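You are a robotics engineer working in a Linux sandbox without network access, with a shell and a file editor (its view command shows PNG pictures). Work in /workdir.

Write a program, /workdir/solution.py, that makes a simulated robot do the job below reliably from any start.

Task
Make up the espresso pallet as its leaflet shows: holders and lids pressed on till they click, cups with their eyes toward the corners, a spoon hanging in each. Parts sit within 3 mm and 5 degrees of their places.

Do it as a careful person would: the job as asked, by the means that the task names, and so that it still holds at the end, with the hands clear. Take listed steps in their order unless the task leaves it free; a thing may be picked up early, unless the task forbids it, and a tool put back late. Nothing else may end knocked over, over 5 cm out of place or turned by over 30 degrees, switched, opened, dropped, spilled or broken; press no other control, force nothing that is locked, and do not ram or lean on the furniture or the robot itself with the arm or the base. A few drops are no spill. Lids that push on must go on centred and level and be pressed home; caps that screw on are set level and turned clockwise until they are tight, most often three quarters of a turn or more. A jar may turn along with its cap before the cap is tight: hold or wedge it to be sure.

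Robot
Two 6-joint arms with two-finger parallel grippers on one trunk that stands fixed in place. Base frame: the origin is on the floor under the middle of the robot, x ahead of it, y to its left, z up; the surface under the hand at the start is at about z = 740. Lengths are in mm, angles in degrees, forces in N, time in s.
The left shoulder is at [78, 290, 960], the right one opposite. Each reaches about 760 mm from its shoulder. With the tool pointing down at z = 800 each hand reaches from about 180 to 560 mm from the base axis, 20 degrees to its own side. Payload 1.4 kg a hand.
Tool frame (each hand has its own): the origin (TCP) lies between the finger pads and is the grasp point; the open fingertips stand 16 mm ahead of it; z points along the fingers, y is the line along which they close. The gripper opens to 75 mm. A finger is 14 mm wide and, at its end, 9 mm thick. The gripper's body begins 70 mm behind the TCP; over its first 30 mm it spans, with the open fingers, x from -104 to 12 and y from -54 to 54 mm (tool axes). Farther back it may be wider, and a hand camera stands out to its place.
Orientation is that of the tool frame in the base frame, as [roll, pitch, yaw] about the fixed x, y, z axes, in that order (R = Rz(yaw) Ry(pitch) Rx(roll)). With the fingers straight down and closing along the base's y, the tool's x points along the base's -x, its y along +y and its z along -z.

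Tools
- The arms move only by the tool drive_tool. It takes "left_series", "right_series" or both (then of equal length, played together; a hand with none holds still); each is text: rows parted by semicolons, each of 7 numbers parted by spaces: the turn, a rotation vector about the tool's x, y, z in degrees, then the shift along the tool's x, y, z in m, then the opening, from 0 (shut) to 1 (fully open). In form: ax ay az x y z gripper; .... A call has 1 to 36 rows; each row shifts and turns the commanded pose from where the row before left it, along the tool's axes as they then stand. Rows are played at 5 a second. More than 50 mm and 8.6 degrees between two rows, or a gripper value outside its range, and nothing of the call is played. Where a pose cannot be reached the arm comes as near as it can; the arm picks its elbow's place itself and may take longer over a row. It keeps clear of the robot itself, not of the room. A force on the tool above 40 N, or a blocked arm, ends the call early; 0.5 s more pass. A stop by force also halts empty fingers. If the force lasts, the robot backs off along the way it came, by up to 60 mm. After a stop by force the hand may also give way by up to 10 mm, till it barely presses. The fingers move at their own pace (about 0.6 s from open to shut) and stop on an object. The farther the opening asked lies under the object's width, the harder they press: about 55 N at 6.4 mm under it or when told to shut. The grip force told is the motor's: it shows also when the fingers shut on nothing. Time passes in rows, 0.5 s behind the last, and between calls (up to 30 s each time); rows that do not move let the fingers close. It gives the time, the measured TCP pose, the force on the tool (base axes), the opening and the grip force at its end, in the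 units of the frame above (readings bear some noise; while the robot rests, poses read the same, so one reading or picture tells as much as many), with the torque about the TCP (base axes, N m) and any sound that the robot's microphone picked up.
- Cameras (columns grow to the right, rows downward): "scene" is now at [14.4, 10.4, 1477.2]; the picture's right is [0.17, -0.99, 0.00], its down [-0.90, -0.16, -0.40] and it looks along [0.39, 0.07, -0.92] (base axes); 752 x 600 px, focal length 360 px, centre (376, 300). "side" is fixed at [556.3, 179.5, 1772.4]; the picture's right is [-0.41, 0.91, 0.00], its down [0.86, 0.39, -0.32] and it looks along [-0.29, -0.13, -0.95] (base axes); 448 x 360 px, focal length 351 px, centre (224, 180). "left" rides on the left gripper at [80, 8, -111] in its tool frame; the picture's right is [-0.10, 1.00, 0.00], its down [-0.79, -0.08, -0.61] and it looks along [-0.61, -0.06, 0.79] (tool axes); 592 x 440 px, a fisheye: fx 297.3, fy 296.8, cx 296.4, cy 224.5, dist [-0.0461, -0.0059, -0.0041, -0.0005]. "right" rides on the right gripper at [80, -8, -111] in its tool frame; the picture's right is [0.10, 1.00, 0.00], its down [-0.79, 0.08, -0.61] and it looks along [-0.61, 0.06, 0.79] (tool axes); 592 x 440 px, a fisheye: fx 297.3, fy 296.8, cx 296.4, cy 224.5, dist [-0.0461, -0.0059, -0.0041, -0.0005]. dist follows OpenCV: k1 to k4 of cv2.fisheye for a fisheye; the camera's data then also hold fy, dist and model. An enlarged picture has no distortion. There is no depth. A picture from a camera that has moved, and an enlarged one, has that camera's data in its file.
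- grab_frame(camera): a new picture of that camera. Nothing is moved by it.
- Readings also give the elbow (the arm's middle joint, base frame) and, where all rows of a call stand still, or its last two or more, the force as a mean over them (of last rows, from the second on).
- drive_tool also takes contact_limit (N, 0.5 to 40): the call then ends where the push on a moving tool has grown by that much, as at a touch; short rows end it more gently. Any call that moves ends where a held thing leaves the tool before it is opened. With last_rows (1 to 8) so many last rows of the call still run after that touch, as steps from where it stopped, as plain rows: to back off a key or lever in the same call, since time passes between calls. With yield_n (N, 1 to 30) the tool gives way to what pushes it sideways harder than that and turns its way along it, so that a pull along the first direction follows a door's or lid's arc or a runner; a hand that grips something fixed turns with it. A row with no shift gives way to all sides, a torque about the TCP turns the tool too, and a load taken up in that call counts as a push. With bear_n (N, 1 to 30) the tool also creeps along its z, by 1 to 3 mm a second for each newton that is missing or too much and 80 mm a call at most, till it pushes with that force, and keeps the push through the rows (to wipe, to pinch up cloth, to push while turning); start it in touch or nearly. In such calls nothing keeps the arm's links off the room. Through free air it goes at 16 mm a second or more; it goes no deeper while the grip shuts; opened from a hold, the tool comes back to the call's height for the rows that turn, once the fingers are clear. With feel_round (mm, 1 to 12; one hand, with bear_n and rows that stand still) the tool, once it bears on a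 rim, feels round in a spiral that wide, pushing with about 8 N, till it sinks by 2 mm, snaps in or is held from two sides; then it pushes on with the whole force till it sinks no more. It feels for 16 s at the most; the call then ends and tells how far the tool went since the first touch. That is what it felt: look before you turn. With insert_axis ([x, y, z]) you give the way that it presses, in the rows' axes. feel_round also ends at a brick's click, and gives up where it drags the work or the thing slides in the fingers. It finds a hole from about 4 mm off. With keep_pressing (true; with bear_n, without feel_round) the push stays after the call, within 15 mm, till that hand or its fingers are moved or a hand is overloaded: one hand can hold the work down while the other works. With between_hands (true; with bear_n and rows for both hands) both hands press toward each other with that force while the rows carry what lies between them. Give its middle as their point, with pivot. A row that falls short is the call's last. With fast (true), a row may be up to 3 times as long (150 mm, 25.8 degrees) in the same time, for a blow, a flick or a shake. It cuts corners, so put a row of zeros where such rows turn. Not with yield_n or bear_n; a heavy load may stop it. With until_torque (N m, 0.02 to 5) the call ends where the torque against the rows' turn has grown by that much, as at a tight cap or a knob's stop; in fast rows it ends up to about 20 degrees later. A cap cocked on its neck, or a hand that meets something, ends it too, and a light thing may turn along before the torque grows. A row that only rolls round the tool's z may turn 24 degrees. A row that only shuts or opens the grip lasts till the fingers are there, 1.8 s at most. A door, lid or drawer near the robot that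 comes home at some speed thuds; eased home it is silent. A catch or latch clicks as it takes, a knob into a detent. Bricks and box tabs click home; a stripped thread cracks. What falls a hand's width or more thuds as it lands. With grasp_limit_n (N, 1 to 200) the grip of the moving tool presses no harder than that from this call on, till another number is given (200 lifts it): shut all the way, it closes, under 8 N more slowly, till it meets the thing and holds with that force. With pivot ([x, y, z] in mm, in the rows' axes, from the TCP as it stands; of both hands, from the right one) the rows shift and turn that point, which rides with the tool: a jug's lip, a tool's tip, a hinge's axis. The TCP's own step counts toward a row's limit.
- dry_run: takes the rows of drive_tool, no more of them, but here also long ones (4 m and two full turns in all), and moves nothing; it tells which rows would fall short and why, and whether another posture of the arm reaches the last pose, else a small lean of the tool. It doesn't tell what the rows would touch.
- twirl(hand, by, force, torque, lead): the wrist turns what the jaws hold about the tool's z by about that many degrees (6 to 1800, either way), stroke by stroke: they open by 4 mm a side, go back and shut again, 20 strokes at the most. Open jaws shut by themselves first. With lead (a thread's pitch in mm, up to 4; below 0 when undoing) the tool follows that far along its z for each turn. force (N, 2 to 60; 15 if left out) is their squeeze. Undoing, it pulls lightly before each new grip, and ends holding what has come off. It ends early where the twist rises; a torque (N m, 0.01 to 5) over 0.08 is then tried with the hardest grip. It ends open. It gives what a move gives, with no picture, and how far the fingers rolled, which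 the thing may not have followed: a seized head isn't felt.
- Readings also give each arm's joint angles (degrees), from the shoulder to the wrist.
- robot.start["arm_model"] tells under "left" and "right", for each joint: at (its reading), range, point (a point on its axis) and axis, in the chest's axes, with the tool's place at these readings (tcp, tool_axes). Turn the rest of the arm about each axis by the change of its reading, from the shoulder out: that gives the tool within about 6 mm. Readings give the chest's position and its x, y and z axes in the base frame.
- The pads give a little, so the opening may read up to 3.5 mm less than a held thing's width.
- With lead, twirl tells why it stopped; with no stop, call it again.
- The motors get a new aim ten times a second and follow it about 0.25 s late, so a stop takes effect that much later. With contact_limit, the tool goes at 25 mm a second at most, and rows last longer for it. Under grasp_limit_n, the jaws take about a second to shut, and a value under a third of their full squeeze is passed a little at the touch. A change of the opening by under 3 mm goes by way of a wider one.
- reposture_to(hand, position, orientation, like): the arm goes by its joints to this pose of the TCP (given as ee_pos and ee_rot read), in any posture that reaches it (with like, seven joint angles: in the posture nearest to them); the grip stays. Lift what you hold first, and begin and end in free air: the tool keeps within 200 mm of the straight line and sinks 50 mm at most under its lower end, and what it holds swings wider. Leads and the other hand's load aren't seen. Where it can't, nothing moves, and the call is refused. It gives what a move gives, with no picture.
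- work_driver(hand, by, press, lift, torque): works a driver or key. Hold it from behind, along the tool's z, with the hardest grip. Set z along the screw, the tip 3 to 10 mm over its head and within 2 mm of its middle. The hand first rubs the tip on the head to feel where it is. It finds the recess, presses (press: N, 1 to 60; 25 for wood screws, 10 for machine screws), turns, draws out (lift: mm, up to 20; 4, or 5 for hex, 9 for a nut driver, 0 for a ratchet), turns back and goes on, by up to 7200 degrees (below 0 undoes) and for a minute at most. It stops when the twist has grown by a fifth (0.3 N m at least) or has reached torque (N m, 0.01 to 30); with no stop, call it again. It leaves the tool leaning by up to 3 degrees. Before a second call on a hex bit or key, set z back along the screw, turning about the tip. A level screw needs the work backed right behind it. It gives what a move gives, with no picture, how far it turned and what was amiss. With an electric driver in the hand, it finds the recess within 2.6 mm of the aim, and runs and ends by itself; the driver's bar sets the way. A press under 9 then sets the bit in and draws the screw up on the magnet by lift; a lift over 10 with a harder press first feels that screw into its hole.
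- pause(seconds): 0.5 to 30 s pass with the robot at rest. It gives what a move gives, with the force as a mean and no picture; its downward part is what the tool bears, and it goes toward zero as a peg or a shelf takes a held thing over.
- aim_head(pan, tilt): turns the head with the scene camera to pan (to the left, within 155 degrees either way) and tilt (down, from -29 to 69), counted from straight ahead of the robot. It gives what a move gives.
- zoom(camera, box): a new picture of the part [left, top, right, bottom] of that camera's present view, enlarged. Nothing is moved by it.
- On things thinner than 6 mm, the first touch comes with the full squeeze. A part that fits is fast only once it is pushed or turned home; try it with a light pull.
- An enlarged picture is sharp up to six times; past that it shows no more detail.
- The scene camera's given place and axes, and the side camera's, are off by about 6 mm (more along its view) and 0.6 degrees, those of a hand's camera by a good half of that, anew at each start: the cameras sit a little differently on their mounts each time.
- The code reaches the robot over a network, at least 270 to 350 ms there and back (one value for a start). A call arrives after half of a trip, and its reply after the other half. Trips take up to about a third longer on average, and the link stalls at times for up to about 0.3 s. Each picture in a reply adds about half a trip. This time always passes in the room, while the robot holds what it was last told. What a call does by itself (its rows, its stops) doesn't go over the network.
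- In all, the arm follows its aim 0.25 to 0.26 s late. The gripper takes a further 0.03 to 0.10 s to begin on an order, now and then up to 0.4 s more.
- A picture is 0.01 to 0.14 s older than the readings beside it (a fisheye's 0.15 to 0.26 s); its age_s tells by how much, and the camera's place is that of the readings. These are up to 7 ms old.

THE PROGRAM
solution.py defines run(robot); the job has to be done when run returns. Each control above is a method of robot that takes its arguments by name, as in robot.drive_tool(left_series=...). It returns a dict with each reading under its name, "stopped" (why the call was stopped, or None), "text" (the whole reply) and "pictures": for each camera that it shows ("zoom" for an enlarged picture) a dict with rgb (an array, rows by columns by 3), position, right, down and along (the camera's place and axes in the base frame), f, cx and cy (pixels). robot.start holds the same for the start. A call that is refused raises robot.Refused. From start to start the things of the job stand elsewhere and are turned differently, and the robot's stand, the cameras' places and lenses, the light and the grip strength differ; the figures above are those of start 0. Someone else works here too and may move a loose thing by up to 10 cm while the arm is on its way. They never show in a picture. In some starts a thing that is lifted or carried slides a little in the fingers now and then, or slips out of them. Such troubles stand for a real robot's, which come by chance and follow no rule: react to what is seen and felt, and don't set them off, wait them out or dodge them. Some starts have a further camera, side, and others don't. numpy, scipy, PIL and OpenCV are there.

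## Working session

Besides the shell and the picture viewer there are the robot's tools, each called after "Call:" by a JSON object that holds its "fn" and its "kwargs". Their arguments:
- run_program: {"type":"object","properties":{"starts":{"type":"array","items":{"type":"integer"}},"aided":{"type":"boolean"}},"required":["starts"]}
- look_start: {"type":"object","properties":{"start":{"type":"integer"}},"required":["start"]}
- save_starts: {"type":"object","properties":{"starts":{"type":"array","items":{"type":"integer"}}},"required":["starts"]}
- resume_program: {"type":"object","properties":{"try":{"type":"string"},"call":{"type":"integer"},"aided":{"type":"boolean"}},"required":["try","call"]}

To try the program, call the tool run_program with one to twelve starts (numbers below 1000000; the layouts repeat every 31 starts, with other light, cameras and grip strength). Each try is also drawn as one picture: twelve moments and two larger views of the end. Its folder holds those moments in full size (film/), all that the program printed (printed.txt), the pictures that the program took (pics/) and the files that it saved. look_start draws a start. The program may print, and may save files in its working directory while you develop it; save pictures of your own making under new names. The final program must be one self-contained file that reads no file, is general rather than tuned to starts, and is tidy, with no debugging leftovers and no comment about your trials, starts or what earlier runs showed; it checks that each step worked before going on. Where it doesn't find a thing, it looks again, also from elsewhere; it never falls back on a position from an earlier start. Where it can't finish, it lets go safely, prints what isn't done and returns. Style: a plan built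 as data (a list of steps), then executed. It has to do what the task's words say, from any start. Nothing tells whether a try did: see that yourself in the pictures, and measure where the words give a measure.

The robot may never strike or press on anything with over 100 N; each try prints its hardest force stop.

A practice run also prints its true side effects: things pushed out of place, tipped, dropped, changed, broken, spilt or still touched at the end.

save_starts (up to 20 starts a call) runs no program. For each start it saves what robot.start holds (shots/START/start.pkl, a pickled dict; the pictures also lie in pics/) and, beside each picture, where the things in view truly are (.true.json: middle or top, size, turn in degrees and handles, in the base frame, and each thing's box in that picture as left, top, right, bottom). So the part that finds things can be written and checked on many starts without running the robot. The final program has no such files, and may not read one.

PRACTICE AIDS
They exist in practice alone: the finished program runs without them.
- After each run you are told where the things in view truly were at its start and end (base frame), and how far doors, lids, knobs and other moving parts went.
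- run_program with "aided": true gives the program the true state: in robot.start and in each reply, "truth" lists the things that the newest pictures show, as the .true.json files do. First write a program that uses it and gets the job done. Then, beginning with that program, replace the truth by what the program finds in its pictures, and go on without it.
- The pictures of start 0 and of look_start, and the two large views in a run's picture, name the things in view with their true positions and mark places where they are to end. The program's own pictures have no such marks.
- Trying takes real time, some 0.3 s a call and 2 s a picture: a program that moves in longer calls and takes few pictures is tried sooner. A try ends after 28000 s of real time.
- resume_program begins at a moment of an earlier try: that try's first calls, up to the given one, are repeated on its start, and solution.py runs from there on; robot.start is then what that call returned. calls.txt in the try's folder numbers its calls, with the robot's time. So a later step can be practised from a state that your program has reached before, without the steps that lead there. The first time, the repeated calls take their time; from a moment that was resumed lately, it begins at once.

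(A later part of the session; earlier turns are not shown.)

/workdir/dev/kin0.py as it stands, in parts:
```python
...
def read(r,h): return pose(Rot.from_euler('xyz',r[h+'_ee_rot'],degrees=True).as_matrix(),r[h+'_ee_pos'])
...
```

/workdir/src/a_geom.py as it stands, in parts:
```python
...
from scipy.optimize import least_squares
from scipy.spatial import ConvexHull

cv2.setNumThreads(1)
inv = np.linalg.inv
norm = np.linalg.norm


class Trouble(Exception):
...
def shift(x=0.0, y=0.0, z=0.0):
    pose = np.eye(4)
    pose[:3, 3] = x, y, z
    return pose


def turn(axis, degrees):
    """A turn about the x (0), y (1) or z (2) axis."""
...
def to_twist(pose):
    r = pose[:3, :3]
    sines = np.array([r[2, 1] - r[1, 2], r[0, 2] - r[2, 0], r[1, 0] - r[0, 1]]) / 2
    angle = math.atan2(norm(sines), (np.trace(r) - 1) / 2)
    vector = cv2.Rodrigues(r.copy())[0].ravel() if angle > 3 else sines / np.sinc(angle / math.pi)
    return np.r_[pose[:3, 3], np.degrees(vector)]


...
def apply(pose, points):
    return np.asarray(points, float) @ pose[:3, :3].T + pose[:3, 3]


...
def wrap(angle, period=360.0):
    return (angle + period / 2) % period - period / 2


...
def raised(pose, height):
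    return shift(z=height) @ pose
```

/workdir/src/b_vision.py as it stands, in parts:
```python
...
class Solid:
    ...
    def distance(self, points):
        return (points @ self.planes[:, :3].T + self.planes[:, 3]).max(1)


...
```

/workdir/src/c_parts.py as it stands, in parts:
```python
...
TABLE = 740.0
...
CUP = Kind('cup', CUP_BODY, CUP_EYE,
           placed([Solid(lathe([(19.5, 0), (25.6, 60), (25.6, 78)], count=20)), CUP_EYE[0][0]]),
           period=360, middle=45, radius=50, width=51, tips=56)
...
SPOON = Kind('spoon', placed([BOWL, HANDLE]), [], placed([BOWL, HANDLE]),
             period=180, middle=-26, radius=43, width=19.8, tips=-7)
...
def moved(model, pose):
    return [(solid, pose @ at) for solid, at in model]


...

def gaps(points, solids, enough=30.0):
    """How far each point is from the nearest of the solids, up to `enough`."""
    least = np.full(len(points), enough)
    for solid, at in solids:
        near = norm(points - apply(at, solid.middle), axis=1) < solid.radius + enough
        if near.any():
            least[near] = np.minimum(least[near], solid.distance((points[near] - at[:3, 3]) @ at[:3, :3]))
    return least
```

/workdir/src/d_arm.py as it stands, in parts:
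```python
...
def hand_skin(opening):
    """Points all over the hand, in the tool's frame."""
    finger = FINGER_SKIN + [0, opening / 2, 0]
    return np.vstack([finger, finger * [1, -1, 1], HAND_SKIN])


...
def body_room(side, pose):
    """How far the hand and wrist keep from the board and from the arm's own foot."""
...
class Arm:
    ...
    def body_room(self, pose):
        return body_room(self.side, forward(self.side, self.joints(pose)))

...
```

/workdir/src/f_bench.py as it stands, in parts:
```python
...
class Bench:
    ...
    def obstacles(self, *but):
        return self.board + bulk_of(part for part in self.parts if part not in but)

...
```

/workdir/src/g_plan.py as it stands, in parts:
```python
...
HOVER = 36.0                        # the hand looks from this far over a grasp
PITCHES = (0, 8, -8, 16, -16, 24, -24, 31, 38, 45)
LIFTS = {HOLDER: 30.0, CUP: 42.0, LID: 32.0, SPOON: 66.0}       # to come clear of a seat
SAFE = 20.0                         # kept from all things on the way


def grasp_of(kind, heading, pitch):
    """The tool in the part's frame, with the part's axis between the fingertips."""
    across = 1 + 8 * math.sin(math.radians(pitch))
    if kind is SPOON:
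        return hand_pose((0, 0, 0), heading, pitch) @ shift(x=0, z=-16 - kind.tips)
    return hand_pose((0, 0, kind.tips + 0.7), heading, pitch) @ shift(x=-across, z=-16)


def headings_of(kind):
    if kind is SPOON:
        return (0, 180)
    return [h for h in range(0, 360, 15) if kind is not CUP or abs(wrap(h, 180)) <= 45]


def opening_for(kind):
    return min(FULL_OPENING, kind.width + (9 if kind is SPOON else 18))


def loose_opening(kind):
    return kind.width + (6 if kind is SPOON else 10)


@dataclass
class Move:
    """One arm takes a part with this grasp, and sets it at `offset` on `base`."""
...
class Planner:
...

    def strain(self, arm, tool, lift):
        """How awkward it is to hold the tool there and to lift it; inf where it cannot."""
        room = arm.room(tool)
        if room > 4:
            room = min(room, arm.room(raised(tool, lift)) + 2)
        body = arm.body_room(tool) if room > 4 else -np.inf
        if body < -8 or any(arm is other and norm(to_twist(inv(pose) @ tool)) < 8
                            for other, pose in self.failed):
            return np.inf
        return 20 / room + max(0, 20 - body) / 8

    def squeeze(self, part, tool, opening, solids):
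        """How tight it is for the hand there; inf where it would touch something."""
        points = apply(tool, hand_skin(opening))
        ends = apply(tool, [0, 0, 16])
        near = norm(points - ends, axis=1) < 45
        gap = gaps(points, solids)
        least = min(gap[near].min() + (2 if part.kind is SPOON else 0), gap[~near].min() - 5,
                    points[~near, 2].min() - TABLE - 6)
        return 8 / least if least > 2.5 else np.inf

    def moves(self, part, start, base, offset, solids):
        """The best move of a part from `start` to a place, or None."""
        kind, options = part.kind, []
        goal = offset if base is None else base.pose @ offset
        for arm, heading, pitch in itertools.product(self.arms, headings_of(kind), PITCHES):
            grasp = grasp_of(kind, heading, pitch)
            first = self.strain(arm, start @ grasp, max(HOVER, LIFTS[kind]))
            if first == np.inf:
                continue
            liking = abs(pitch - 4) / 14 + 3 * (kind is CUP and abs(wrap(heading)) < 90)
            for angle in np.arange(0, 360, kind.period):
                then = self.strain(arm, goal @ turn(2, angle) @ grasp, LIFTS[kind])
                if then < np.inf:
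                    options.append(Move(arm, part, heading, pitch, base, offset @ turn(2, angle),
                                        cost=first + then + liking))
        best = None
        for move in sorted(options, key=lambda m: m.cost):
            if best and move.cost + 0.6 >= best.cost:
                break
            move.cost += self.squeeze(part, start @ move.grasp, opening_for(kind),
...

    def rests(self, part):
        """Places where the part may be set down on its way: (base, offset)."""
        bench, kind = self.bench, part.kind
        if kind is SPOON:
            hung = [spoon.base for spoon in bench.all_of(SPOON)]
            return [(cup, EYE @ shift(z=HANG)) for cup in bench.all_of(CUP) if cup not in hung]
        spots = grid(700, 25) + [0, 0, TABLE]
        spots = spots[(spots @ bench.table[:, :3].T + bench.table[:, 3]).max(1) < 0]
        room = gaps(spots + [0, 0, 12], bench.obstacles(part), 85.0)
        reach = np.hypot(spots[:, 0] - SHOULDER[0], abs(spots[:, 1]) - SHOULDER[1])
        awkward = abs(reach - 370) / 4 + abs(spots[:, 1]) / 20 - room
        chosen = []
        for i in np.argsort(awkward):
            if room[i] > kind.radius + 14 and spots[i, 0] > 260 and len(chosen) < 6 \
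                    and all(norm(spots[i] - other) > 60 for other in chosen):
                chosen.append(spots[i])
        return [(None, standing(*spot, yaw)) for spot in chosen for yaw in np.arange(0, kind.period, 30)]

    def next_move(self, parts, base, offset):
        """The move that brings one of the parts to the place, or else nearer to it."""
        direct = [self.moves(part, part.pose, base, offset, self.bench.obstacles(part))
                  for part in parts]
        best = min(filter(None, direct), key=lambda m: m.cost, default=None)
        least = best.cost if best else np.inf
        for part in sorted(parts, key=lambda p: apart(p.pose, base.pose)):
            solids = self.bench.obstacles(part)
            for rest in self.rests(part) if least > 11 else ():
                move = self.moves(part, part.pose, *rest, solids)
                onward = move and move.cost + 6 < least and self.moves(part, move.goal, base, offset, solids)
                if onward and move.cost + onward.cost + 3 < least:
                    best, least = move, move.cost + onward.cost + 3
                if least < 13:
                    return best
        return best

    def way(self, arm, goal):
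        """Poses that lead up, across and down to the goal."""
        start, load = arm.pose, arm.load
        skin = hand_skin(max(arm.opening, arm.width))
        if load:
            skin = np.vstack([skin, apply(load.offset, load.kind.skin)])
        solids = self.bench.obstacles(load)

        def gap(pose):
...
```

```bash
cd /workdir; cat src/h_work.py dev/hooks.py dev/e5.py dev/t_plan.py dev/lib.py dev/build.py
```

```text
# ---------------------------------------------------------------- the work

class Worker:
    """Carries out the steps."""

    def __init__(self, robot):
        self.bench = Bench(robot)
        self.arms = [Arm(robot, name) for name in SIDES]
        self.planner = Planner(self.bench, self.arms)

    # ------------------------------------------------------------ going about

    def park(self, arm):
        aside = hand_pose((260, 470 * arm.side, 1000), 20 * arm.side)
        if apart(arm.pose, aside) > 40:
            arm.follow(self.planner.way(arm, aside))

    def travel(self, arm, goal):
        for other in self.arms:
            if other is not arm:
                self.park(other)
        arm.follow(self.planner.way(arm, goal))

    # ------------------------------------------------------------ looking

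    def calibrate(self, arm):
        """Looks at the bench from several sides to learn how far the arm's readings are off."""
        bench = self.bench
        middle = bench.plate.pose[:3, 3]
        own = np.mean([part.middle for part in bench.parts if part.kind in (HOLDER, CUP, LID)
                       and (part.middle[1] - middle[1]) * arm.side > 0] or [middle], 0)
        shifts = []
        for point, swing, pitch, height in ((middle, 0, 5, 930), (middle, 70, 5, 900), (own, 60, 10, 920),
                                            (own, 0, 30, 930), (own, -65, 0, 900), (middle, -70, -5, 900)):
            heading = bearing(point - SHOULDER * [1, arm.side, 1]) + swing
            view = hand_pose((max(point[0], 320), point[1], height), heading, pitch)
            self.travel(arm, arm.pose_of(arm.nearest(view)))
            picture = arm.look()
            found, score = arm.find_fingers(picture)
            if score > 0.5:
                shifts.append(found)
                arm.mount_shift = np.median(shifts, 0)
            picture.pose = arm.pose @ arm.mount(arm.errors)
            self.take_bearings(arm, picture)
        if len(arm.views) < 3:
            raise Trouble(f'the {arm.name} camera does not show the bench as it should')

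    def take_bearings(self, arm, picture):
        eye = picture.pose[:3, 3]
        near = [part for part in self.bench.parts if part.kind in (PLATE, HOLDER, CUP, LID)
                and norm(part.middle - eye) < 420]
        frame = shift(*picture.on_level(picture.centre - [0, 120], TABLE))
        model = [piece for part in near for piece in moved(part.kind.body, inv(frame) @ part.pose)]
        hiders = arm.hiders() + self.bench.board
        pose = best_shift(picture, model, frame, 48 if len(arm.views) < 2 else 24, hiders, (0, -3, 3, -6, 6))
        for reach in (14, 6):
            fit = picture.fit(model, pose, (15, 15, 15, 4, 4, 4), hiders, reach)
            pose = fit.pose
        if fit.score > 0.5 and fit.matched > 100:
            arm.calibrate(frame @ inv(pose) @ picture.pose)

    def sight(self, arm, part, reach, picture=None, span=0.0):
        """Finds a standing part anew with the hand's camera. Returns whether it was there."""
        kind = part.kind
        picture = picture or arm.look(part.middle, kind.radius + reach + 4)
        model, members = self.bench.model_of(part)
        hiders = arm.hiders() + self.bench.obstacles(*members)
        pose = best_shift(picture, kind.body if kind.marks else model, part.pose, reach, hiders)
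        frame = shift(*apply(pose, [0, 0, kind.middle]))
        fit = picture.fit(kind.body if kind.marks else model, pose,
                          (4, 4, 2.5, 0.5, 0.5, 0.01 if kind.marks else 2), hiders, 4, frame)
        if kind.marks and fit.matched:
            pose, fit.turned = best_turn(picture, kind, fit.pose, max(span, 9), hiders)
            if fit.turned > 0.3:
                fit.pose = picture.fit(model, pose, (1, 1, 1, 0.3, 0.3, 2), hiders, 1.5, frame).pose
        if fit.score > 0.45 and fit.matched > 25:
            part.pose = fit.pose
            return True
        return False

    def sight_load(self, arm, picture=None):
        """Finds how the part lies in the fingers. Returns whether it was there."""
        part, kind = arm.load, arm.load.kind
        picture = picture or arm.look(part.middle, kind.radius + 8)
        hiders = arm.hiders()
        frame = arm.pose @ shift(z=10)
        frame[:3, :3] = turn(2, bearing(frame[:3, 1]) - 90)[:3, :3]
        fit = picture.fit(kind.body, part.pose, (2.5, 0.6, 2, 0.7, 3, 0.01 if kind.marks else 3), hiders, 5, frame)
        if kind.marks and fit.matched:
            pose, fit.turned = best_turn(picture, kind, fit.pose, 15, hiders)
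            if fit.turned > 0.3:
                fit.pose = picture.fit(kind.model, pose, (1, 0.5, 1, 0.5, 1.5, 2), hiders, 1.5, frame).pose
        if fit.score > 0.4:
            part.pose = fit.pose
            return True
        return False

    # ------------------------------------------------------------ picking up

    def pick(self, move):
        arm, part, kind = move.arm, move.part, move.part.kind
        arm.opening = opening_for(kind)
        self.travel(arm, raised(part.pose @ move.grasp, HOVER))
        for reach, height, within in ((14, 12, 1.5), (4, 0, 0.8)):
            if part.base:
                self.sight(arm, part.base, reach)
            if not self.sight(arm, part, 3 if part.base else reach):
                raise Trouble(f'the {kind.name} is not where it was')
            tool = part.pose @ move.grasp
            arm.settle(raised(tool, arm.pose[2, 3] - tool[2, 3]), 2)
            arm.settle(raised(tool, height), within)
        arm.set_opening(0)
        if not -4.5 < arm.width - kind.width < 2:
            raise Trouble(f'the fingers missed the {kind.name}')
        part.rest(part.pose, arm)
        arm.load = part
        arm.drive([arm.aim_for(raised(arm.pose, LIFTS[kind]))] * 2, 10)
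        if not self.sight_load(arm):
            raise Trouble(f'the {kind.name} is not in the fingers as it should be')

    # ------------------------------------------------------------ setting down

    def line_up(self, move, height, within):
        """Brings the held part over its place by sight."""
        arm, part = move.arm, move.part
        if move.base:
            self.sight(arm, move.base, 8)
        self.sight_load(arm)
        arm.settle(raised(move.goal, height) @ inv(part.offset), within)

    def let_go(self, move):
        arm, part = move.arm, move.part
        arm.set_opening(loose_opening(part.kind))
        part.rest(move.goal, move.base)
        arm.load = None
        arm.drive([arm.aim_for(raised(arm.pose, HOVER))] * 2, 10)
# ---- development hooks
import pickle,time,os,traceback
np.set_printoptions(precision=1,suppress=True,linewidth=200)
LOGF=open('log.txt','w'); CALL=[0]; LAST={}; TRUTH=[[]]
def log(*a): print(f"[{CALL[0]} {LAST.get('t',0):.0f}s c{time.process_time():.0f}]",*a,file=LOGF,flush=True)
class Spy:
    def __init__(s,r): s.r=r; s.start=r.start; s.Refused=r.Refused
    def __getattr__(s,n):
        f=getattr(s.r,n)
        def g(**k):
            r=f(**k); CALL[0]+=1
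            if 't' in r: LAST.update(r)
            if 'truth' in r and r.get('pictures'): TRUTH[0]=r['truth']
            odd=[l for l in r['text'].split('\n') if not re.match(r'(t|left_\w+( \w+)?|right_\w+( \w+)?|chest \w+|head pan, tilt):',l)]
            opts={a:b for a,b in k.items() if 'series' not in a}
            if n=='drive_tool' and (odd or opts or r['stopped']):
                h='left' if 'left_series' in k else 'right'
                log('  drive',opts,'F',r[h+'_ft_force'],'pos',r[h+'_ee_pos'],'w',r[h+'_grip_width'],r['stopped'],odd)
            if n=='dry_run': log('  dry',r['text'][:90])
            return r
        return g
FITS=[]
_fit=Picture.fit
def _f(s,model,guess,*a,**k):
    f=_fit(s,model,guess,*a,**k); FITS.append((CALL[0],s.pose.copy(),guess.copy(),f)); return f
Picture.fit=_f
def rel(a,b):
    t=to_twist(b@inv(a)); t[:3]=b[:3,3]-a[:3,3]; return t
def wrap_method(cls,name,fmt):
    f=getattr(cls,name)
    def g(s,*a,**k):
        n=len(FITS); pre=fmt(s,a,k,None,True); r=f(s,*a,**k); t=fmt(s,a,k,r,pre)
        log(name,t,' '.join(f'{x[3].score:.2f}/{x[3].matched}'+(f'/t{x[3].turned:.2f}' if x[3].turned else '') for x in FITS[n:][-3:])); return r
    setattr(cls,name,g)
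SEEN=[]
def _sight(s,a,k,r,pre):
    if pre is True: return a[1].pose.copy()
    SEEN.append((CALL[0],a[0].name,a[1].kind.name,a[0].pose,a[0].width,a[0].mount(a[0].errors),pre,a[1].pose.copy(),[(p.kind.name,p.pose.copy()) for p in s.bench.parts]))
    return f'{a[1].kind.name} {r} at {a[1].pose[:3,3]} yaw {yaw_of(a[1].pose):.1f} tilt {tilt_of(a[1].pose):.1f} d {rel(pre,a[1].pose)}'
wrap_method(Worker,'sight',_sight)
def _load(s,a,k,r,pre):
    L=a[0].load
    if pre is True: return L.pose.copy(),L.offset.copy()
    SEEN.append((CALL[0],a[0].name,'load '+L.kind.name,a[0].pose,a[0].width,a[0].mount(a[0].errors),pre[0],L.pose.copy(),[(p.kind.name,p.pose.copy()) for p in s.bench.parts]))
    return f'{L.kind.name} {r} w {a[0].width} tilt {tilt_of(L.pose):.1f} d(tool) {rel(pre[1],L.offset)}'
wrap_method(Worker,'sight_load',_load)
wrap_method(Worker,'take_bearings',lambda s,a,k,r,pre: a[0].pose if pre is True else f'{len(a[0].views)} d {rel(pre,a[0].pose)} e {a[0].errors} m {a[0].mount_shift}')
wrap_method(Arm,'settle',lambda s,a,k,r,pre: CALL[0] if pre is True else f'n{CALL[0]-pre} miss {rel(a[0],s.pose)}')
wrap_method(Planner,'next_move',lambda s,a,k,r,pre: 0 if pre is True else (r and f'{r.arm.name} {r.part.kind.name} {r.part.pose[:2,3]} h{r.heading} p{r.pitch} -> {r.goal[:3,3]} base {r.base and r.base.kind.name} drop {r.drop} cost {r.cost:.1f} q {r.arm.joints(r.part.pose@r.grasp).round()} {r.arm.joints(r.goal@r.grasp).round()}'))
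def dump():
    pickle.dump(SEEN,open('seen.pkl','wb'))
def show_truth(name):
    log('truth',[(t['centre'],t['yaw'],t['tilt']) for t in TRUTH[0] if name in t['name']])
def corner(i,j): return standing(i*STUD,j*STUD,0,bearing([i,j]))
def run(robot):
    try: main(Spy(robot))
    except Exception: log(traceback.format_exc())
    dump()
def main(robot):
    W=Worker(robot); B=W.bench
    for a in W.arms: W.park(a)
    B.survey(); log([(p.kind.name,p.pose[:2,3]) for p in B.parts])
    for a in W.arms: W.calibrate(a)
    B.board=moved(BOARD,shift(*np.mean([a.errors[6:9] for a in W.arms],0)))
    C=sorted([corner(i,j) for i,j in SIGNS],key=lambda c:(B.plate.pose@c)[0,3])
    def place(kind,base,offset,press):
        while True:
            m=W.planner.next_move([p for p in B.all_of(kind) if not p.done],base,offset)
            a=m.arm; W.pick(m); log('w',a.width)
            W.travel(a,raised(m.goal,LIFTS[kind])@inv(m.part.offset))
            low={HOLDER:12,CUP:26,LID:16}[kind]
            W.line_up(m,low,1.0); W.line_up(m,low-2,0.7)
            down=list(a.pose[:3,:3].T@[0,0,-1.0])
            a.drive([a.aim_for(raised(m.goal,-4)@inv(m.part.offset))],3,contact_limit=8)
            log('touch',rel(m.goal,m.part.pose))
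            if m.base: 
                press(a,m,down)
            W.let_go(m); 
            W.sight(a,m.base or m.part,6); W.sight(a,m.part,6); log('result',rel(m.goal,m.part.pose)); show_truth(kind.name)
            if m.base is base: m.part.done=True; return m.part
    def press(forces):
        def f(a,m,down):
            for F in forces:
                a.drive([a.aim]*10,bear_n=F,insert_axis=down); log('pressed',F,rel(m.goal,m.part.pose))
                if 'click' in a.reply['text']: break
            W.sight(a,m.base,3); W.sight_load(a); log('seen',rel(m.goal,m.part.pose))
        return f
    for c in C[:2]: place(HOLDER,B.plate,c@turn(2,45),press((8,15,22,30)))
    cups=[place(CUP,B.plate,c@shift(z=HOLDER_FLOOR),press((4,))) for c in C[:2]]
    for cup in cups: place(LID,cup,shift(z=LID_SEAT),press((8,15,22,30)))
    for a in W.arms: W.park(a)
    B.head.look(B.plate.middle+[0,0,50],130); show_truth('')
exec(open('/workdir/dev/lib.py').read())
K={k.name:k for k in (HOLDER,CUP,LID,SPOON,RACK,PLATE,LEAFLET)}
for n in map(int,sys.argv[1:]):
    F=Mosaic(n); W=Worker(F); B=W.bench; L=pickle.load(open(f'/workdir/mosaic/{n}.pkl','rb'))
    t=[t for t in truth(n) if 'plate' in t['name']][0]['centre']; d=shift(*(np.array(t[:2])-L[0][1][:2,3]))
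    B.search=lambda kind,v: B.parts.extend(Part(kind,d@p) for nm,p in L if nm==kind.name); B.survey()
    for a in W.arms: a.read=hand_pose((260,470*a.side,1000),20*a.side)
    C=sorted([standing(i*STUD,j*STUD,0,bearing([i,j])) for i,j in SIGNS],key=lambda c:(B.plate.pose@c)[0,3]); out=f'{n}'; cups=[]
    for kind in (HOLDER,CUP,LID,SPOON):
        out+=f'\n  {kind.name}:'; t0=time.process_time()
        for k,c in list(enumerate(C))[::-1 if kind is SPOON else 1]:
            base,off={HOLDER:lambda:(B.plate,c@turn(2,45)),CUP:lambda:(B.plate,c@shift(z=4)),LID:lambda:(cups[k],shift(z=68)),SPOON:lambda:(cups[k],EYE@shift(z=HANG))}[kind]()
            for _ in range(3):
                m=W.planner.next_move([p for p in B.all_of(kind) if not p.done],base,off)
                if not m: out+=' NONE'; break
                a=m.arm; out+=f' {a.name[0]}{m.heading}/{m.pitch}'+(f'/{m.drop}' if m.drop else '')+f'({m.cost:.0f})'
                try:
                    a.opening=a.width=opening_for(kind); T=raised(m.part.pose@m.grasp,HOVER); W.planner.way(a,T); a.read=raised(m.part.pose@m.grasp,LIFTS[kind]); m.part.rest(raised(m.part.pose,LIFTS[kind]),a); a.load=m.part; a.opening=a.width=kind.width
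                    T=raised(m.goal,LIFTS[kind])@m.grasp; W.planner.way(a,T); a.read=T
                except Trouble: out+='!WAY'
                a.load=None; m.part.rest(m.goal,m.base)
                if m.base is base: m.part.done=True; cups+=[m.part]*(kind is CUP); out+=';'; break
        out+=f' {time.process_time()-t0:.0f}s'
    print(out)
import sys,pickle,glob,json,time; sys.path.insert(0,'/workdir/dev')
from mont import mont
for _f in sorted(glob.glob('/workdir/src/[a-z]_*.py')): exec(compile(open(_f).read(),_f,'exec'))
np.set_printoptions(precision=2,suppress=True,linewidth=170)
def draw(P,model,pose,hiders=(),up=1,im=None,col=(255,0,0),rad=14):
    if im is None: im=cv2.resize(P.image.clip(0,255).astype(np.uint8),None,fx=up,fy=up,interpolation=cv2.INTER_CUBIC)
    pts=P.outline(model,pose,hiders)[0]
    for q in P.project(apply(pose,pts)): cv2.circle(im,tuple(int(round(((v+.5)*up-.5)*16)) for v in q),rad,col,-1,cv2.LINE_AA,4)
    return im
def crop(P,im,X,size,up=1,out=440,flip=True):
    c=(P.project(np.array(X,float))+.5)*up; w=size*P.scale_at(np.array(X,float))*up/2
    M=np.array([[out/2/w,0,out/2-c[0]*out/2/w],[0,out/2/w,out/2-c[1]*out/2/w]]); im=cv2.warpAffine(im,M,(out,out),flags=cv2.INTER_LINEAR)
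    return im[::-1,::-1] if flip else im
class Fake:
    def __init__(s,n): s.start=pickle.load(open(f'/workdir/shots/{n}/start.pkl','rb'))
def truth(n):
    seen={}
    for f in glob.glob(f'/workdir/shots/{n}/pics/*.true.json'):
        for t in json.load(open(f))['things']: seen[(t['name'],tuple(t['centre']))]=t
    return list(seen.values())
def loadpic(f):
    p=json.load(open(f.replace('.png','.json'))); p['rgb']=cv2.imread(f)[...,::-1].copy(); return Picture(p)
class Mosaic:
    def __init__(s,n):
        s.start=pickle.load(open(f'/workdir/shots/{n}/start.pkl','rb')); s.S=json.load(open(f'/workdir/mosaic/{n}.json')); s.M=cv2.imread(f'/workdir/mosaic/{n}.jpg')[...,::-1].copy(); s.im=cv2.imread(f'/workdir/mosaic/{n}_scene.png')[...,::-1].copy(); s.calls=0
    def grab_frame(s,camera): s.calls+=1; return {'pictures':{'scene':dict(s.S,rgb=s.im)}}
    def zoom(s,camera,box):
        s.calls+=1; l,t,r,b=box; k=min(752/(r-l),600/(b-t)); cx=376+k*(s.S['cx']-(l+r)/2); cy=300+k*(s.S['cy']-(t+b)/2); q=k/6
        A=np.array([[q,0,cx-.5-q*(6*s.S['cx']-.5)],[0,q,cy-.5-q*(6*s.S['cy']-.5)]])
        M=s.M if q>0.7 else cv2.GaussianBlur(s.M,(0,0),0.35/q)
        return {'pictures':{'zoom':dict(s.S,f=s.S['f']*k,cx=cx,cy=cy,rgb=cv2.warpAffine(M,A,(752,600)))}}
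import sys,glob
src=''.join(open(f).read() for f in sorted(glob.glob('/workdir/src/[a-z]_*.py')))
for f in sys.argv[1:]: src+='\n'+open(f).read()
open('/workdir/solution.py','w').write(src.rstrip('\n')+'\n')
```

View /workdir/start0/pics/000_scene.png

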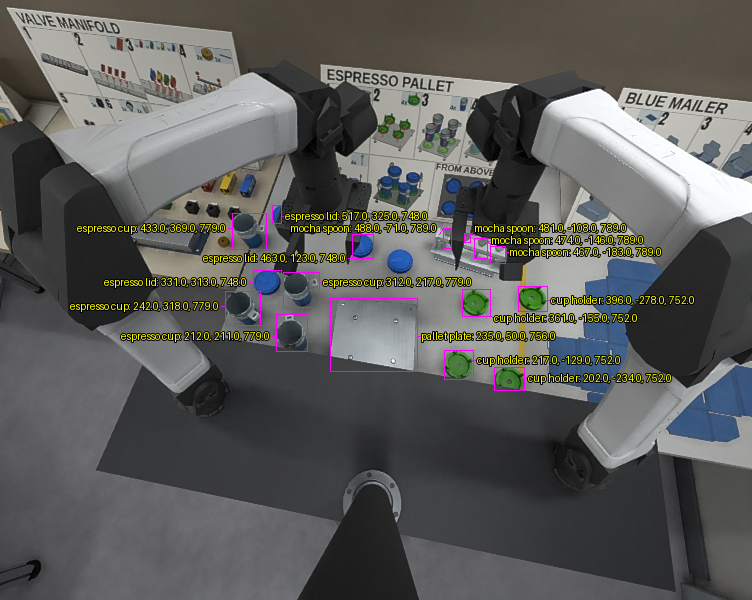

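```bash
cd /workdir; cat > /tmp/prof.py <<'EOF'
import cProfile,pstats,sys,signal
sys.argv=['x','1']
def h(*a): raise KeyboardInterrupt
signal.signal(signal.SIGALRM,h); signal.alarm(60)
p=cProfile.Profile()
try:
    p.enable(); exec(open('dev/t_plan.py').read())
except KeyboardInterrupt: print(out)
p.disable(); pstats.Stats(p).sort_stats('cumtime').print_stats(22)
EOF
timeout 100 python3 /tmp/prof.py 2>&1 | cut -c1-170 | head -60
```

```text
1
  holder:
         16037714 function calls (16021203 primitive calls) in 59.951 seconds

   Ordered by: cumulative time
   List reduced from 2506 to 22 due to restriction <22>

   ncalls  tottime  percall  cumtime  percall filename:lineno(function)
    526/1    0.032    0.000   60.000   60.000 {built-in method builtins.exec}
        1    0.011    0.011   57.230   57.230 /workdir/src/g_plan.py:128(next_move)
       53    1.135    0.021   57.175    1.079 /workdir/src/g_plan.py:80(moves)
    12895    0.859    0.000   36.038    0.003 /workdir/src/g_plan.py:70(squeeze)
    12898    9.624    0.001   32.791    0.003 /workdir/src/c_parts.py:136(gaps)
    70772    0.324    0.000   16.233    0.000 /workdir/src/g_plan.py:59(strain)
  1193643   12.769    0.000   12.769    0.000 {method 'reduce' of 'numpy.ufunc' objects}
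   121168    1.412    0.000    8.170    0.000 /workdir/src/d_arm.py:123(joints)
    96075    0.258    0.000    7.941    0.000 /workdir/src/d_arm.py:133(room)
    25093    0.067    0.000    7.588    0.000 /workdir/src/d_arm.py:138(body_room)
   121168    4.902    0.000    5.908    0.000 /workdir/src/d_arm.py:58(inverse)
   502330    4.168    0.000    4.532    0.000 /workdir/src/a_geom.py:69(apply)
    25093    1.120    0.000    3.442    0.000 /workdir/src/d_arm.py:51(forward)
    67352    1.525    0.000    2.959    0.000 /workdir/src/b_vision.py:49(distance)
   373650    0.954    0.000    2.913    0.000 /workdir/src/a_geom.py:29(shift)
    38271    0.393    0.000    2.884    0.000 /workdir/src/g_plan.py:9(grasp_of)
   285484    1.034    0.000    2.690    0.000 /workdir/src/a_geom.py:35(turn)
    25093    1.242    0.000    2.458    0.000 /workdir/src/d_arm.py:79(body_room)
   451430    0.501    0.000    2.291    0.000 {method 'any' of 'numpy.ndarray' objects}
    38273    0.377    0.000    2.130    0.000 /workdir/src/d_arm.py:46(hand_pose)
```

```bash
cd /workdir; python3 - <<'EOF'
s=open('src/g_plan.py').read()
a=s.index('    def strain(self'); b=s.index('    def rests(self')
new='''    def strain(self, arm, tool, lift):
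        """How awkward it is to hold the tool there and to lift it; inf where it cannot."""
        room = arm.room(tool)
        if room > 4:
            room = min(room, arm.room(raised(tool, lift)) + 2)
        body = arm.body_room(tool) if room > 4 else -np.inf
        if body < -8 or any(arm is other and norm(to_twist(inv(pose) @ tool)) < 8
                            for other, pose in self.failed):
            return np.inf
        return 20 / room + max(0, 20 - body) / 8

    def squeeze(self, kind, tool, opening, solids):
        """How tight it is for the hand there; inf where it would touch something."""
        points = apply(raised(tool, 0 if kind is SPOON else 6), hand_skin(opening))
        near = norm(points - apply(tool, [0, 0, 16]), axis=1) < 45
        gap = gaps(points, solids, 20.0)
        least = min(gap[near].min() + (2 if kind is SPOON else 0), gap[~near].min() - 5,
                    points[~near, 2].min() - TABLE - 12)
        return 8 / least if least > 2.5 else np.inf

    def grasps(self, kind, start, solids):
        """The ways to take a part that stands at `start`: (cost, arm, heading, pitch), best first."""
        found = []
        solids = nearby(solids, start) + moved(kind.bulk[1:] if kind is CUP else [], start)
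        for arm, heading, pitch in itertools.product(self.arms, headings_of(kind), PITCHES):
            tool = start @ grasp_of(kind, heading, pitch)
            cost = self.strain(arm, tool, max(HOVER, LIFTS[kind]))
            if cost < np.inf:
                cost += self.squeeze(kind, tool, opening_for(kind), solids) + abs(pitch - 4) / 14
                cost += 3 * (kind is CUP and abs(wrap(heading)) < 90)
            if cost < np.inf:
                found.append((cost, arm, heading, pitch))
        return sorted(found, key=lambda item: item[0])

    def best_move(self, part, grasps, base, offset, solids, limit=np.inf):
        """The best move of a part to a place with one of the grasps, or None."""
        kind, best = part.kind, None
        goal = offset if base is None else base.pose @ offset
        solids = nearby(solids, goal)
        for (first, arm, heading, pitch), angle in itertools.product(grasps, range(0, 360, kind.period)):
            if first + 1 >= limit:
                break
            tool = goal @ turn(2, angle) @ grasp_of(kind, heading, pitch)
            cost = first + self.strain(arm, tool, LIFTS[kind])
            if cost + 0.5 < limit:
                tight, drop = min((self.squeeze(kind, raised(tool, drop), loose_opening(kind), solids)
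                                   + drop / 12, drop) for drop in (DROPS if kind is SPOON else (0,)))
                if cost + tight < limit:
                    limit = cost + tight
                    best = Move(arm, part, heading, pitch, base, offset @ turn(2, angle), drop, limit)
        return best

'''
s=s[:a]+new+s[b:]
a=s.index('    def next_move(self'); b=s.index('    def way(self')
new='''    def next_move(self, parts, base, offset):
        """The move that brings one of the parts to the place, or else nearer to it."""
        best, least, grasps = None, np.inf, {}
        for part in parts:
            solids = self.bench.obstacles(part)
            grasps[part] = self.grasps(part.kind, part.pose, solids)
            best = self.best_move(part, grasps[part], base, offset, solids, least) or best
            least = best.cost if best else least
        if least < 11:
            return best
        part = min(parts, key=lambda p: grasps[p][0][0] if grasps[p] else np.inf)
        solids = self.bench.obstacles(part)
        for rest in self.rests(part):
            move = self.best_move(part, grasps[part], *rest, solids, least - 6)
            onward = move and self.best_move(part, self.grasps(part.kind, move.goal, solids), base, offset,
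                                             solids, least - move.cost - 3)
            if onward:
                best, least = move, move.cost + onward.cost + 3
            if least < 13:
                break
        return best

'''
s=s[:a]+new+s[b:]
s=s.replace("def grasp_of(kind","@functools.cache\ndef grasp_of(kind")
s=s.replace("SAFE = 20.0 ","DROPS = (2, 9, 16, 22)              # a spoon may be let go this far over its seat\nSAFE = 20.0 ")
s=s.replace('''@dataclass
class Move:''','''def nearby(solids, pose):
    return [(solid, at) for solid, at in solids
            if norm(apply(at, solid.middle)[:2] - pose[:2, 3]) < solid.radius + 260]


@dataclass
class Move:''')
open('src/g_plan.py','w').write(s)
s=open('src/c_parts.py').read()
a=s.index('def gaps(')
s=s[:a]+'''def gaps(points, solids, enough=30.0):
    """How far each point is from the nearest of the solids, up to `enough`."""
    least = np.full(len(points), enough)
    middles = np.array([at[:3, :3] @ solid.middle + at[:3, 3] for solid, at in solids])
    nears = cdist(middles, points) < np.array([[solid.radius + enough] for solid, _ in solids])
    for i in np.flatnonzero(nears.any(1)):
        (solid, at), near = solids[i], nears[i]
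        least[near] = np.minimum(least[near], solid.distance((points[near] - at[:3, 3]) @ at[:3, :3]))
    return least


'''
open('src/c_parts.py','w').write(s)
s=open('src/a_geom.py').read()
s=s.replace("from scipy.spatial import ConvexHull\n","from scipy.spatial import ConvexHull\nfrom scipy.spatial.distance import cdist\n")
s=s.replace("    pose = np.eye(4)\n    pose[:3, 3] = x","    pose = SAME.copy()\n    pose[:3, 3] = x").replace("    pose = np.eye(4)\n    pose[i, i]","    pose = SAME.copy()\n    pose[i, i]")
s=s.replace("norm = np.linalg.norm\n","norm = np.linalg.norm\nSAME = np.eye(4)\n")
open('src/a_geom.py','w').write(s)
EOF
(timeout 400 python3 -u dev/t_plan.py 0 1 2 3 4 5 > /tmp/a 2>&1 &  timeout 400 python3 -u dev/t_plan.py 6 7 8 9 10 11 > /tmp/b 2>&1; wait); cat /tmp/a /tmp/b
```

```text
0
  holder: NONE NONE NONE NONE 5s
  cup: l210/-8(4); l135/0(3); l165/0(3); l345/0(6); 3s
  lid: NONE NONE NONE NONE 5s
  spoon: r0/8/2(4); r0/16/2(5); r0/0/22(14); NONE 2s
1
  holder: NONE NONE NONE NONE 4s
  cup: l150/8(2); l165/8(2); l135/-8(6); l210/8(3); 2s
  lid: NONE NONE NONE NONE 1s
  spoon: r0/45/9(7); r0/16/2(5) l0/16/2(5); r0/16/2(5) l180/8/2(4); r0/16/2(5); 3s
2
  holder: NONE NONE NONE NONE 4s
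  cup: l150/8(2); l210/8(2); l30/8(6); l210/8(3); 2s
  lid: NONE NONE NONE NONE 2s
  spoon: r0/45/9(8); l0/45/9(8); r0/31/2(6) l180/8/2(4); r0/38/2(6); 4s
3
  holder: NONE NONE NONE NONE 5s
  cup: l165/8(2); l150/8(2); l225/0(3); l15/8(5); 3s
  lid: NONE NONE NONE NONE 5s
  spoon: l0/38/9(7); r0/38/9(6); r0/16/2(5); r0/31/2(7); 3s
4
  holder: NONE NONE NONE NONE 7s
  cup: l195/8(2); l150/8(2); l210/8(3); l135/-8(5); 2s
  lid: NONE NONE NONE NONE 2s
  spoon: l0/45/9(8); r0/38/2(6) l180/8/2(4); r0/38/2(7); NONE 2s
5
  holder: NONE NONE NONE NONE 5s
  cup: l165/8(3); l195/16(3); r165/45(5); l30/38(8); 2s
  lid: NONE NONE NONE NONE 3s
  spoon: r0/38/9(6); r0/8/2(5); r0/31/2(7); r0/8/2(5); 4s
6
  holder: NONE NONE NONE NONE 7s
  cup: l150/8(2); l150/8(2); l30/8(6); l210/8(3); 3s
  lid: NONE NONE NONE NONE 3s
  spoon: l0/38/9(7); l0/45/9(7); l0/45/2(8); r0/16/2(5); 2s
7
  holder: NONE NONE NONE NONE 6s
  cup: l165/0(2); l150/0(2); l0/8(5); l225/8(3); 3s
  lid: NONE NONE NONE NONE 3s
  spoon: r0/38/9(6); l0/31/2(6); r0/38/9(7); r0/16/2(5); 2s
8
  holder: NONE NONE NONE NONE 5s
  cup: l165/8(2); l150/8(3); l210/8(3); l15/8(6); 3s
  lid: NONE NONE NONE NONE 2s
  spoon: l0/38/9(7); r0/38/9(7); r0/8/2(5); NONE 2s
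9
  holder: NONE NONE NONE NONE 5s
  cup: l150/8(2); l150/8(2); l0/8(5); l210/0(3); 3s
  lid: NONE NONE NONE NONE 5s
  spoon: r0/31/2(6); r0/8/2(5); r0/24/2(6); r0/16/2(5); 2s
10
  holder: NONE NONE NONE NONE 4s
  cup: l150/8(2); l210/8(2); l15/8(6); l345/8(6); 3s
  lid: NONE NONE NONE NONE 2s
  spoon: r0/38/9(7); r0/38/2(6) l0/16/2(5); r0/38/9(8); r0/45/2(7); 2s
11
  holder: NONE NONE NONE NONE 5s
  cup: l180/8(2); l135/8(3); l330/8(6); l0/16(6); 4s
  lid: NONE NONE NONE NONE 2s
  spoon: r0/24/2(5) l180/16/2(6); r0/45/9(8); r0/24/2(6); NONE 2s
```

```bash
cd /workdir; python3 - <<'EOF'
s=open('src/g_plan.py').read()
s=s.replace('''        points = apply(raised(tool, 0 if kind is SPOON else 6), hand_skin(opening))
        near = norm(points - apply(tool, [0, 0, 16]), axis=1) < 45
''','''        skin = hand_skin(opening)
        points, near = apply(raised(tool, 0 if kind is SPOON else 6), skin), skin[:, 2] > -25
''')
open('src/g_plan.py','w').write(s)
EOF
(timeout 400 python3 -u dev/t_plan.py 0 1 2 3 4 5 > /tmp/a 2>&1 &  timeout 400 python3 -u dev/t_plan.py 6 7 8 9 10 11 > /tmp/b 2>&1; wait); cat /tmp/a /tmp/b
```

```text
0
  holder: l0/-16(4); r75/-16(4); r45/8(3); r330/-16(4); 3s
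  cup: l195/-8(4); l135/0(3); l180/0(3); l345/0(6); 2s
  lid: l225/0(3); l105/8(3); l225/8(3); l45/8(3); 3s
  spoon: r0/8/2(5); r0/16/2(5); r0/0/22(14); NONE 1s
1
  holder: r330/8(3); l285/8(3); l225/8(3); r30/38(6); 3s
  cup: l150/8(2); l195/8(2); l135/-8(6); l210/8(3); 2s
  lid: l165/16(4); l210/16(4); l345/24(4); l105/38(5) l195/0(4); 5s
  spoon: r0/45/16(8); r0/16/16(5) l180/16/2(7); r0/16/16(6) l180/8/16(6); r0/16/16(6); 2s
2
  holder: l300/8(3); r60/24(4); r30/24(4); l330/24(4); 3s
  cup: l150/8(2); l210/8(2); l30/8(6); l210/8(3); 2s
  lid: l60/16(3); l270/16(4); l90/31(6)!WAY; l210/24(5); 3s
  spoon: r0/45/16(8); l0/45/16(8); r0/31/16(7) l180/8/16(6); r0/38/16(7); 2s
3
  holder: l255/0(3); r345/8(3); l300/16(4); l15/-8(4); 3s
  cup: l180/8(2); l150/8(2); l225/0(3); l15/8(5); 2s
  lid: l135/8(3); l135/8(3); l0/8(3); l90/8(3); 3s
  spoon: l0/38/9(7); r0/38/9(7); r0/16/16(6); r0/31/9(7); 1s
4
  holder: l315/8(3); l315/8(3); l270/24(4); r45/31(4); 2s
  cup: l195/8(2); l150/8(2); l210/8(3); l135/-8(5); 2s
  lid: l180/16(3); l45/16(4); l255/16(4); l30/24(5); 3s
  spoon: l0/45/16(8); r0/38/16(7) l180/8/2(5); r0/38/16(7); NONE 1s
5
  holder: r0/8(3); r255/0(3); r45/0(4); r60/-8(4); 3s
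  cup: l165/8(3); l210/16(3); r165/45(5); l15/38(8); 1s
  lid: r240/8(3); r300/31(4); r30/45(11); NONE 2s
  spoon: r0/38/9(6); r0/8/16(5); r0/38/9(7); r0/8/16(5); 1s
6
  holder: l300/8(3); l15/0(3); r330/0(3); l90/0(3); 3s
  cup: l150/8(2); l150/8(2); l30/8(6); l210/8(3); 2s
  lid: l30/8(3); l195/16(3); l75/24(4); l30/45(7) l315/8(3); 4s
  spoon: l0/38/9(7); l0/45/16(8); l0/45/9(9); r0/16/16(6); 2s
7
  holder: r345/8(3); l210/0(3); r60/0(3); l255/0(4); 3s
  cup: l165/0(2); l150/0(2); l0/8(5); l210/0(2); 2s
  lid: l45/8(3); l210/0(3); l45/8(3); l240/8(3); 3s
  spoon: r0/38/9(7); l0/31/9(7); r0/38/9(7); r0/16/16(6); 2s
8
  holder: l240/8(3); r15/8(3); r45/24(4); r30/0(3); 3s
  cup: l165/8(2); l150/8(2); l210/8(3); l15/8(6); 2s
  lid: l135/0(3); l60/8(3); r15/31(5); l165/24(4) r195/0(4); 5s
  spoon: l0/38/9(7); r0/38/9(7); r0/8/16(5); NONE 1s
9
  holder: l300/8(3); r60/8(3); l240/8(3); r345/16(3); 3s
  cup: l150/8(2); l150/8(2); l0/8(5); l210/0(2); 2s
  lid: l15/8(3); l135/8(3); l45/8(3); l315/8(3); 3s
  spoon: r0/31/9(6); r0/8/2(6); r0/24/9(7); r0/16/16(6); 2s
10
  holder: r45/8(3); r30/8(3); r30/8(3); r330/24(4); 2s
  cup: l150/8(2); l195/8(2); l15/8(6); l345/8(6); 2s
  lid: r90/0(3); l255/24(4); l90/24(5); l255/38(5); 3s
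  spoon: r0/38/9(7); r0/38/16(7) l180/16/2(7); r0/38/9(8); r0/45/9(8); 2s
11
  holder: l255/8(3); r30/8(3); l270/24(4); r300/16(4); 2s
  cup: l180/8(2); l150/8(3); l330/8(6); l15/16(6); 2s
  lid: l240/8(3); l0/38(7); l330/31(4); r90/45(6); 3s
  spoon: r0/24/16(6) l180/16/2(7); r0/45/16(8); r0/24/16(6); NONE 1s
```

```bash
cd /workdir; python3 dev/build.py dev/hooks.py dev/e5.py; python3 -c "import ast;ast.parse(open('solution.py').read())"
```

```text
(no output)
```

Call:
{"fn": "run_program", "kwargs": {"starts": [3,9], "aided": true}}

```text
start 3: the program ran to its end; ended at 189 s after 61 calls; force stops 0; side effects: esp holder2 is still touched; picture: runs/009_start3/film.png
truly, at the start (base frame, mm): pallet plate middle [315.0, 110.0, 756.0], turned -90.0 degrees; espresso cup middle [263.0, 245.0, 779.0], turned 165.0 degrees; mocha spoon middle [533.0, -30.0, 789.0], turned 176.0 degrees; espresso cup middle [304.0, 362.0, 779.0], turned -9.0 degrees; mocha spoon middle [530.0, -68.0, 789.0], turned 176.0 degrees; espresso cup middle [408.0, 294.0, 779.0], turned 168.0 degrees; mocha spoon middle [527.0, -106.0, 789.0], turned 176.0 degrees; espresso cup middle [398.0, 381.0, 779.0], turned -91.0 degrees; mocha spoon middle [524.0, -144.0, 789.0], turned 176.0 degrees; cup holder middle [243.0, -69.0, 752.0], turned -173.0 degrees; espresso lid middle [525.0, 354.0, 748.0], turned -102.0 degrees; cup holder middle [401.0, -42.0, 752.0], turned -113.0 degrees; espresso lid middle [526.0, 263.0, 748.0], turned -147.0 degrees; cup holder middle [443.0, -238.0, 752.0], turned 17.0 degrees; espresso lid middle [518.0, 173.0, 748.0], turned -81.0 degrees; cup holder middle [305.0, -176.0, 752.0], turned -8.0 degrees
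truly, at the end (base frame, mm): pallet plate middle [315.0, 110.0, 756.0], turned -90.0 degrees; espresso cup middle [263.0, 245.0, 779.0], turned 165.0 degrees; mocha spoon middle [533.0, -30.0, 789.0], turned 176.0 degrees; espresso cup middle [304.0, 362.0, 779.0], turned -9.0 degrees; mocha spoon middle [530.0, -68.0, 789.0], turned 176.0 degrees; espresso cup middle [408.0, 294.0, 779.0], turned 168.0 degrees; mocha spoon middle [527.0, -106.0, 789.0], turned 176.0 degrees; espresso cup middle [398.0, 381.0, 779.0], turned -91.0 degrees; mocha spoon middle [524.0, -144.0, 789.0], turned 176.0 degrees; cup holder middle [243.0, -69.0, 752.0], turned -173.0 degrees; espresso lid middle [525.0, 354.0, 748.0], turned -102.0 degrees; cup holder middle [402.0, -42.0, 781.0], turned -112.0 degrees; espresso lid middle [526.0, 263.0, 748.0], turned -147.0 degrees; cup holder middle [443.0, -238.0, 752.0], turned 17.0 degrees; espresso lid middle [518.0, 173.0, 748.0], turned -81.0 degrees; cup holder middle [305.0, -176.0, 752.0], turned -8.0 degrees

start 9: the program ran to its end; ended at 282 s after 113 calls; force stops 0; side effects: none; picture: runs/009_start9/film.png
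truly, at the start (base frame, mm): pallet plate middle [295.0, 103.0, 756.0], turned -95.0 degrees; espresso cup middle [260.0, 273.0, 779.0], turned -178.0 degrees; mocha spoon middle [482.0, -42.0, 789.0], turned 179.0 degrees; espresso cup middle [293.0, 356.0, 779.0], turned 34.0 degrees; mocha spoon middle [481.0, -80.0, 789.0], turned 179.0 degrees; espresso cup middle [365.0, 252.0, 779.0], turned 173.0 degrees; mocha spoon middle [481.0, -118.0, 789.0], turned 179.0 degrees; espresso cup middle [427.0, 364.0, 779.0], turned -52.0 degrees; mocha spoon middle [480.0, -156.0, 789.0], turned 179.0 degrees; cup holder middle [540.0, -232.0, 752.0], turned -180.0 degrees; espresso lid middle [565.0, 362.0, 748.0], turned 152.0 degrees; cup holder middle [272.0, -142.0, 752.0], turned 42.0 degrees; espresso lid middle [485.0, 261.0, 748.0], turned 50.0 degrees; cup holder middle [280.0, -46.0, 752.0], turned 143.0 degrees; espresso lid middle [541.0, 160.0, 748.0], turned -133.0 degrees; cup holder middle [376.0, -191.0, 752.0], turned 83.0 degrees
truly, at the end (base frame, mm): pallet plate middle [295.0, 103.0, 756.0], turned -95.0 degrees; espresso cup middle [260.0, 273.0, 779.0], turned -178.0 degrees; mocha spoon middle [482.0, -42.0, 789.0], turned 179.0 degrees; espresso cup middle [293.0, 356.0, 779.0], turned 34.0 degrees; mocha spoon middle [481.0, -80.0, 789.0], turned 179.0 degrees; espresso cup middle [340.0, 301.0, 779.0], turned 172.0 degrees; mocha spoon middle [481.0, -118.0, 789.0], turned 179.0 degrees; espresso cup middle [427.0, 364.0, 779.0], turned -52.0 degrees; mocha spoon middle [480.0, -157.0, 789.0], turned -179.0 degrees; cup holder middle [540.0, -232.0, 752.0], turned -180.0 degrees; espresso lid middle [565.0, 362.0, 748.0], turned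 152.0 degrees; cup holder middle [272.0, -142.0, 752.0], turned 42.0 degrees; espresso lid middle [485.0, 261.0, 748.0], turned 50.0 degrees; cup holder middle [257.0, 149.0, 779.0], turned 85.0 degrees; espresso lid middle [541.0, 160.0, 748.0], turned -133.0 degrees; cup holder middle [248.0, 64.0, 781.0], turned 175.0 degrees
```

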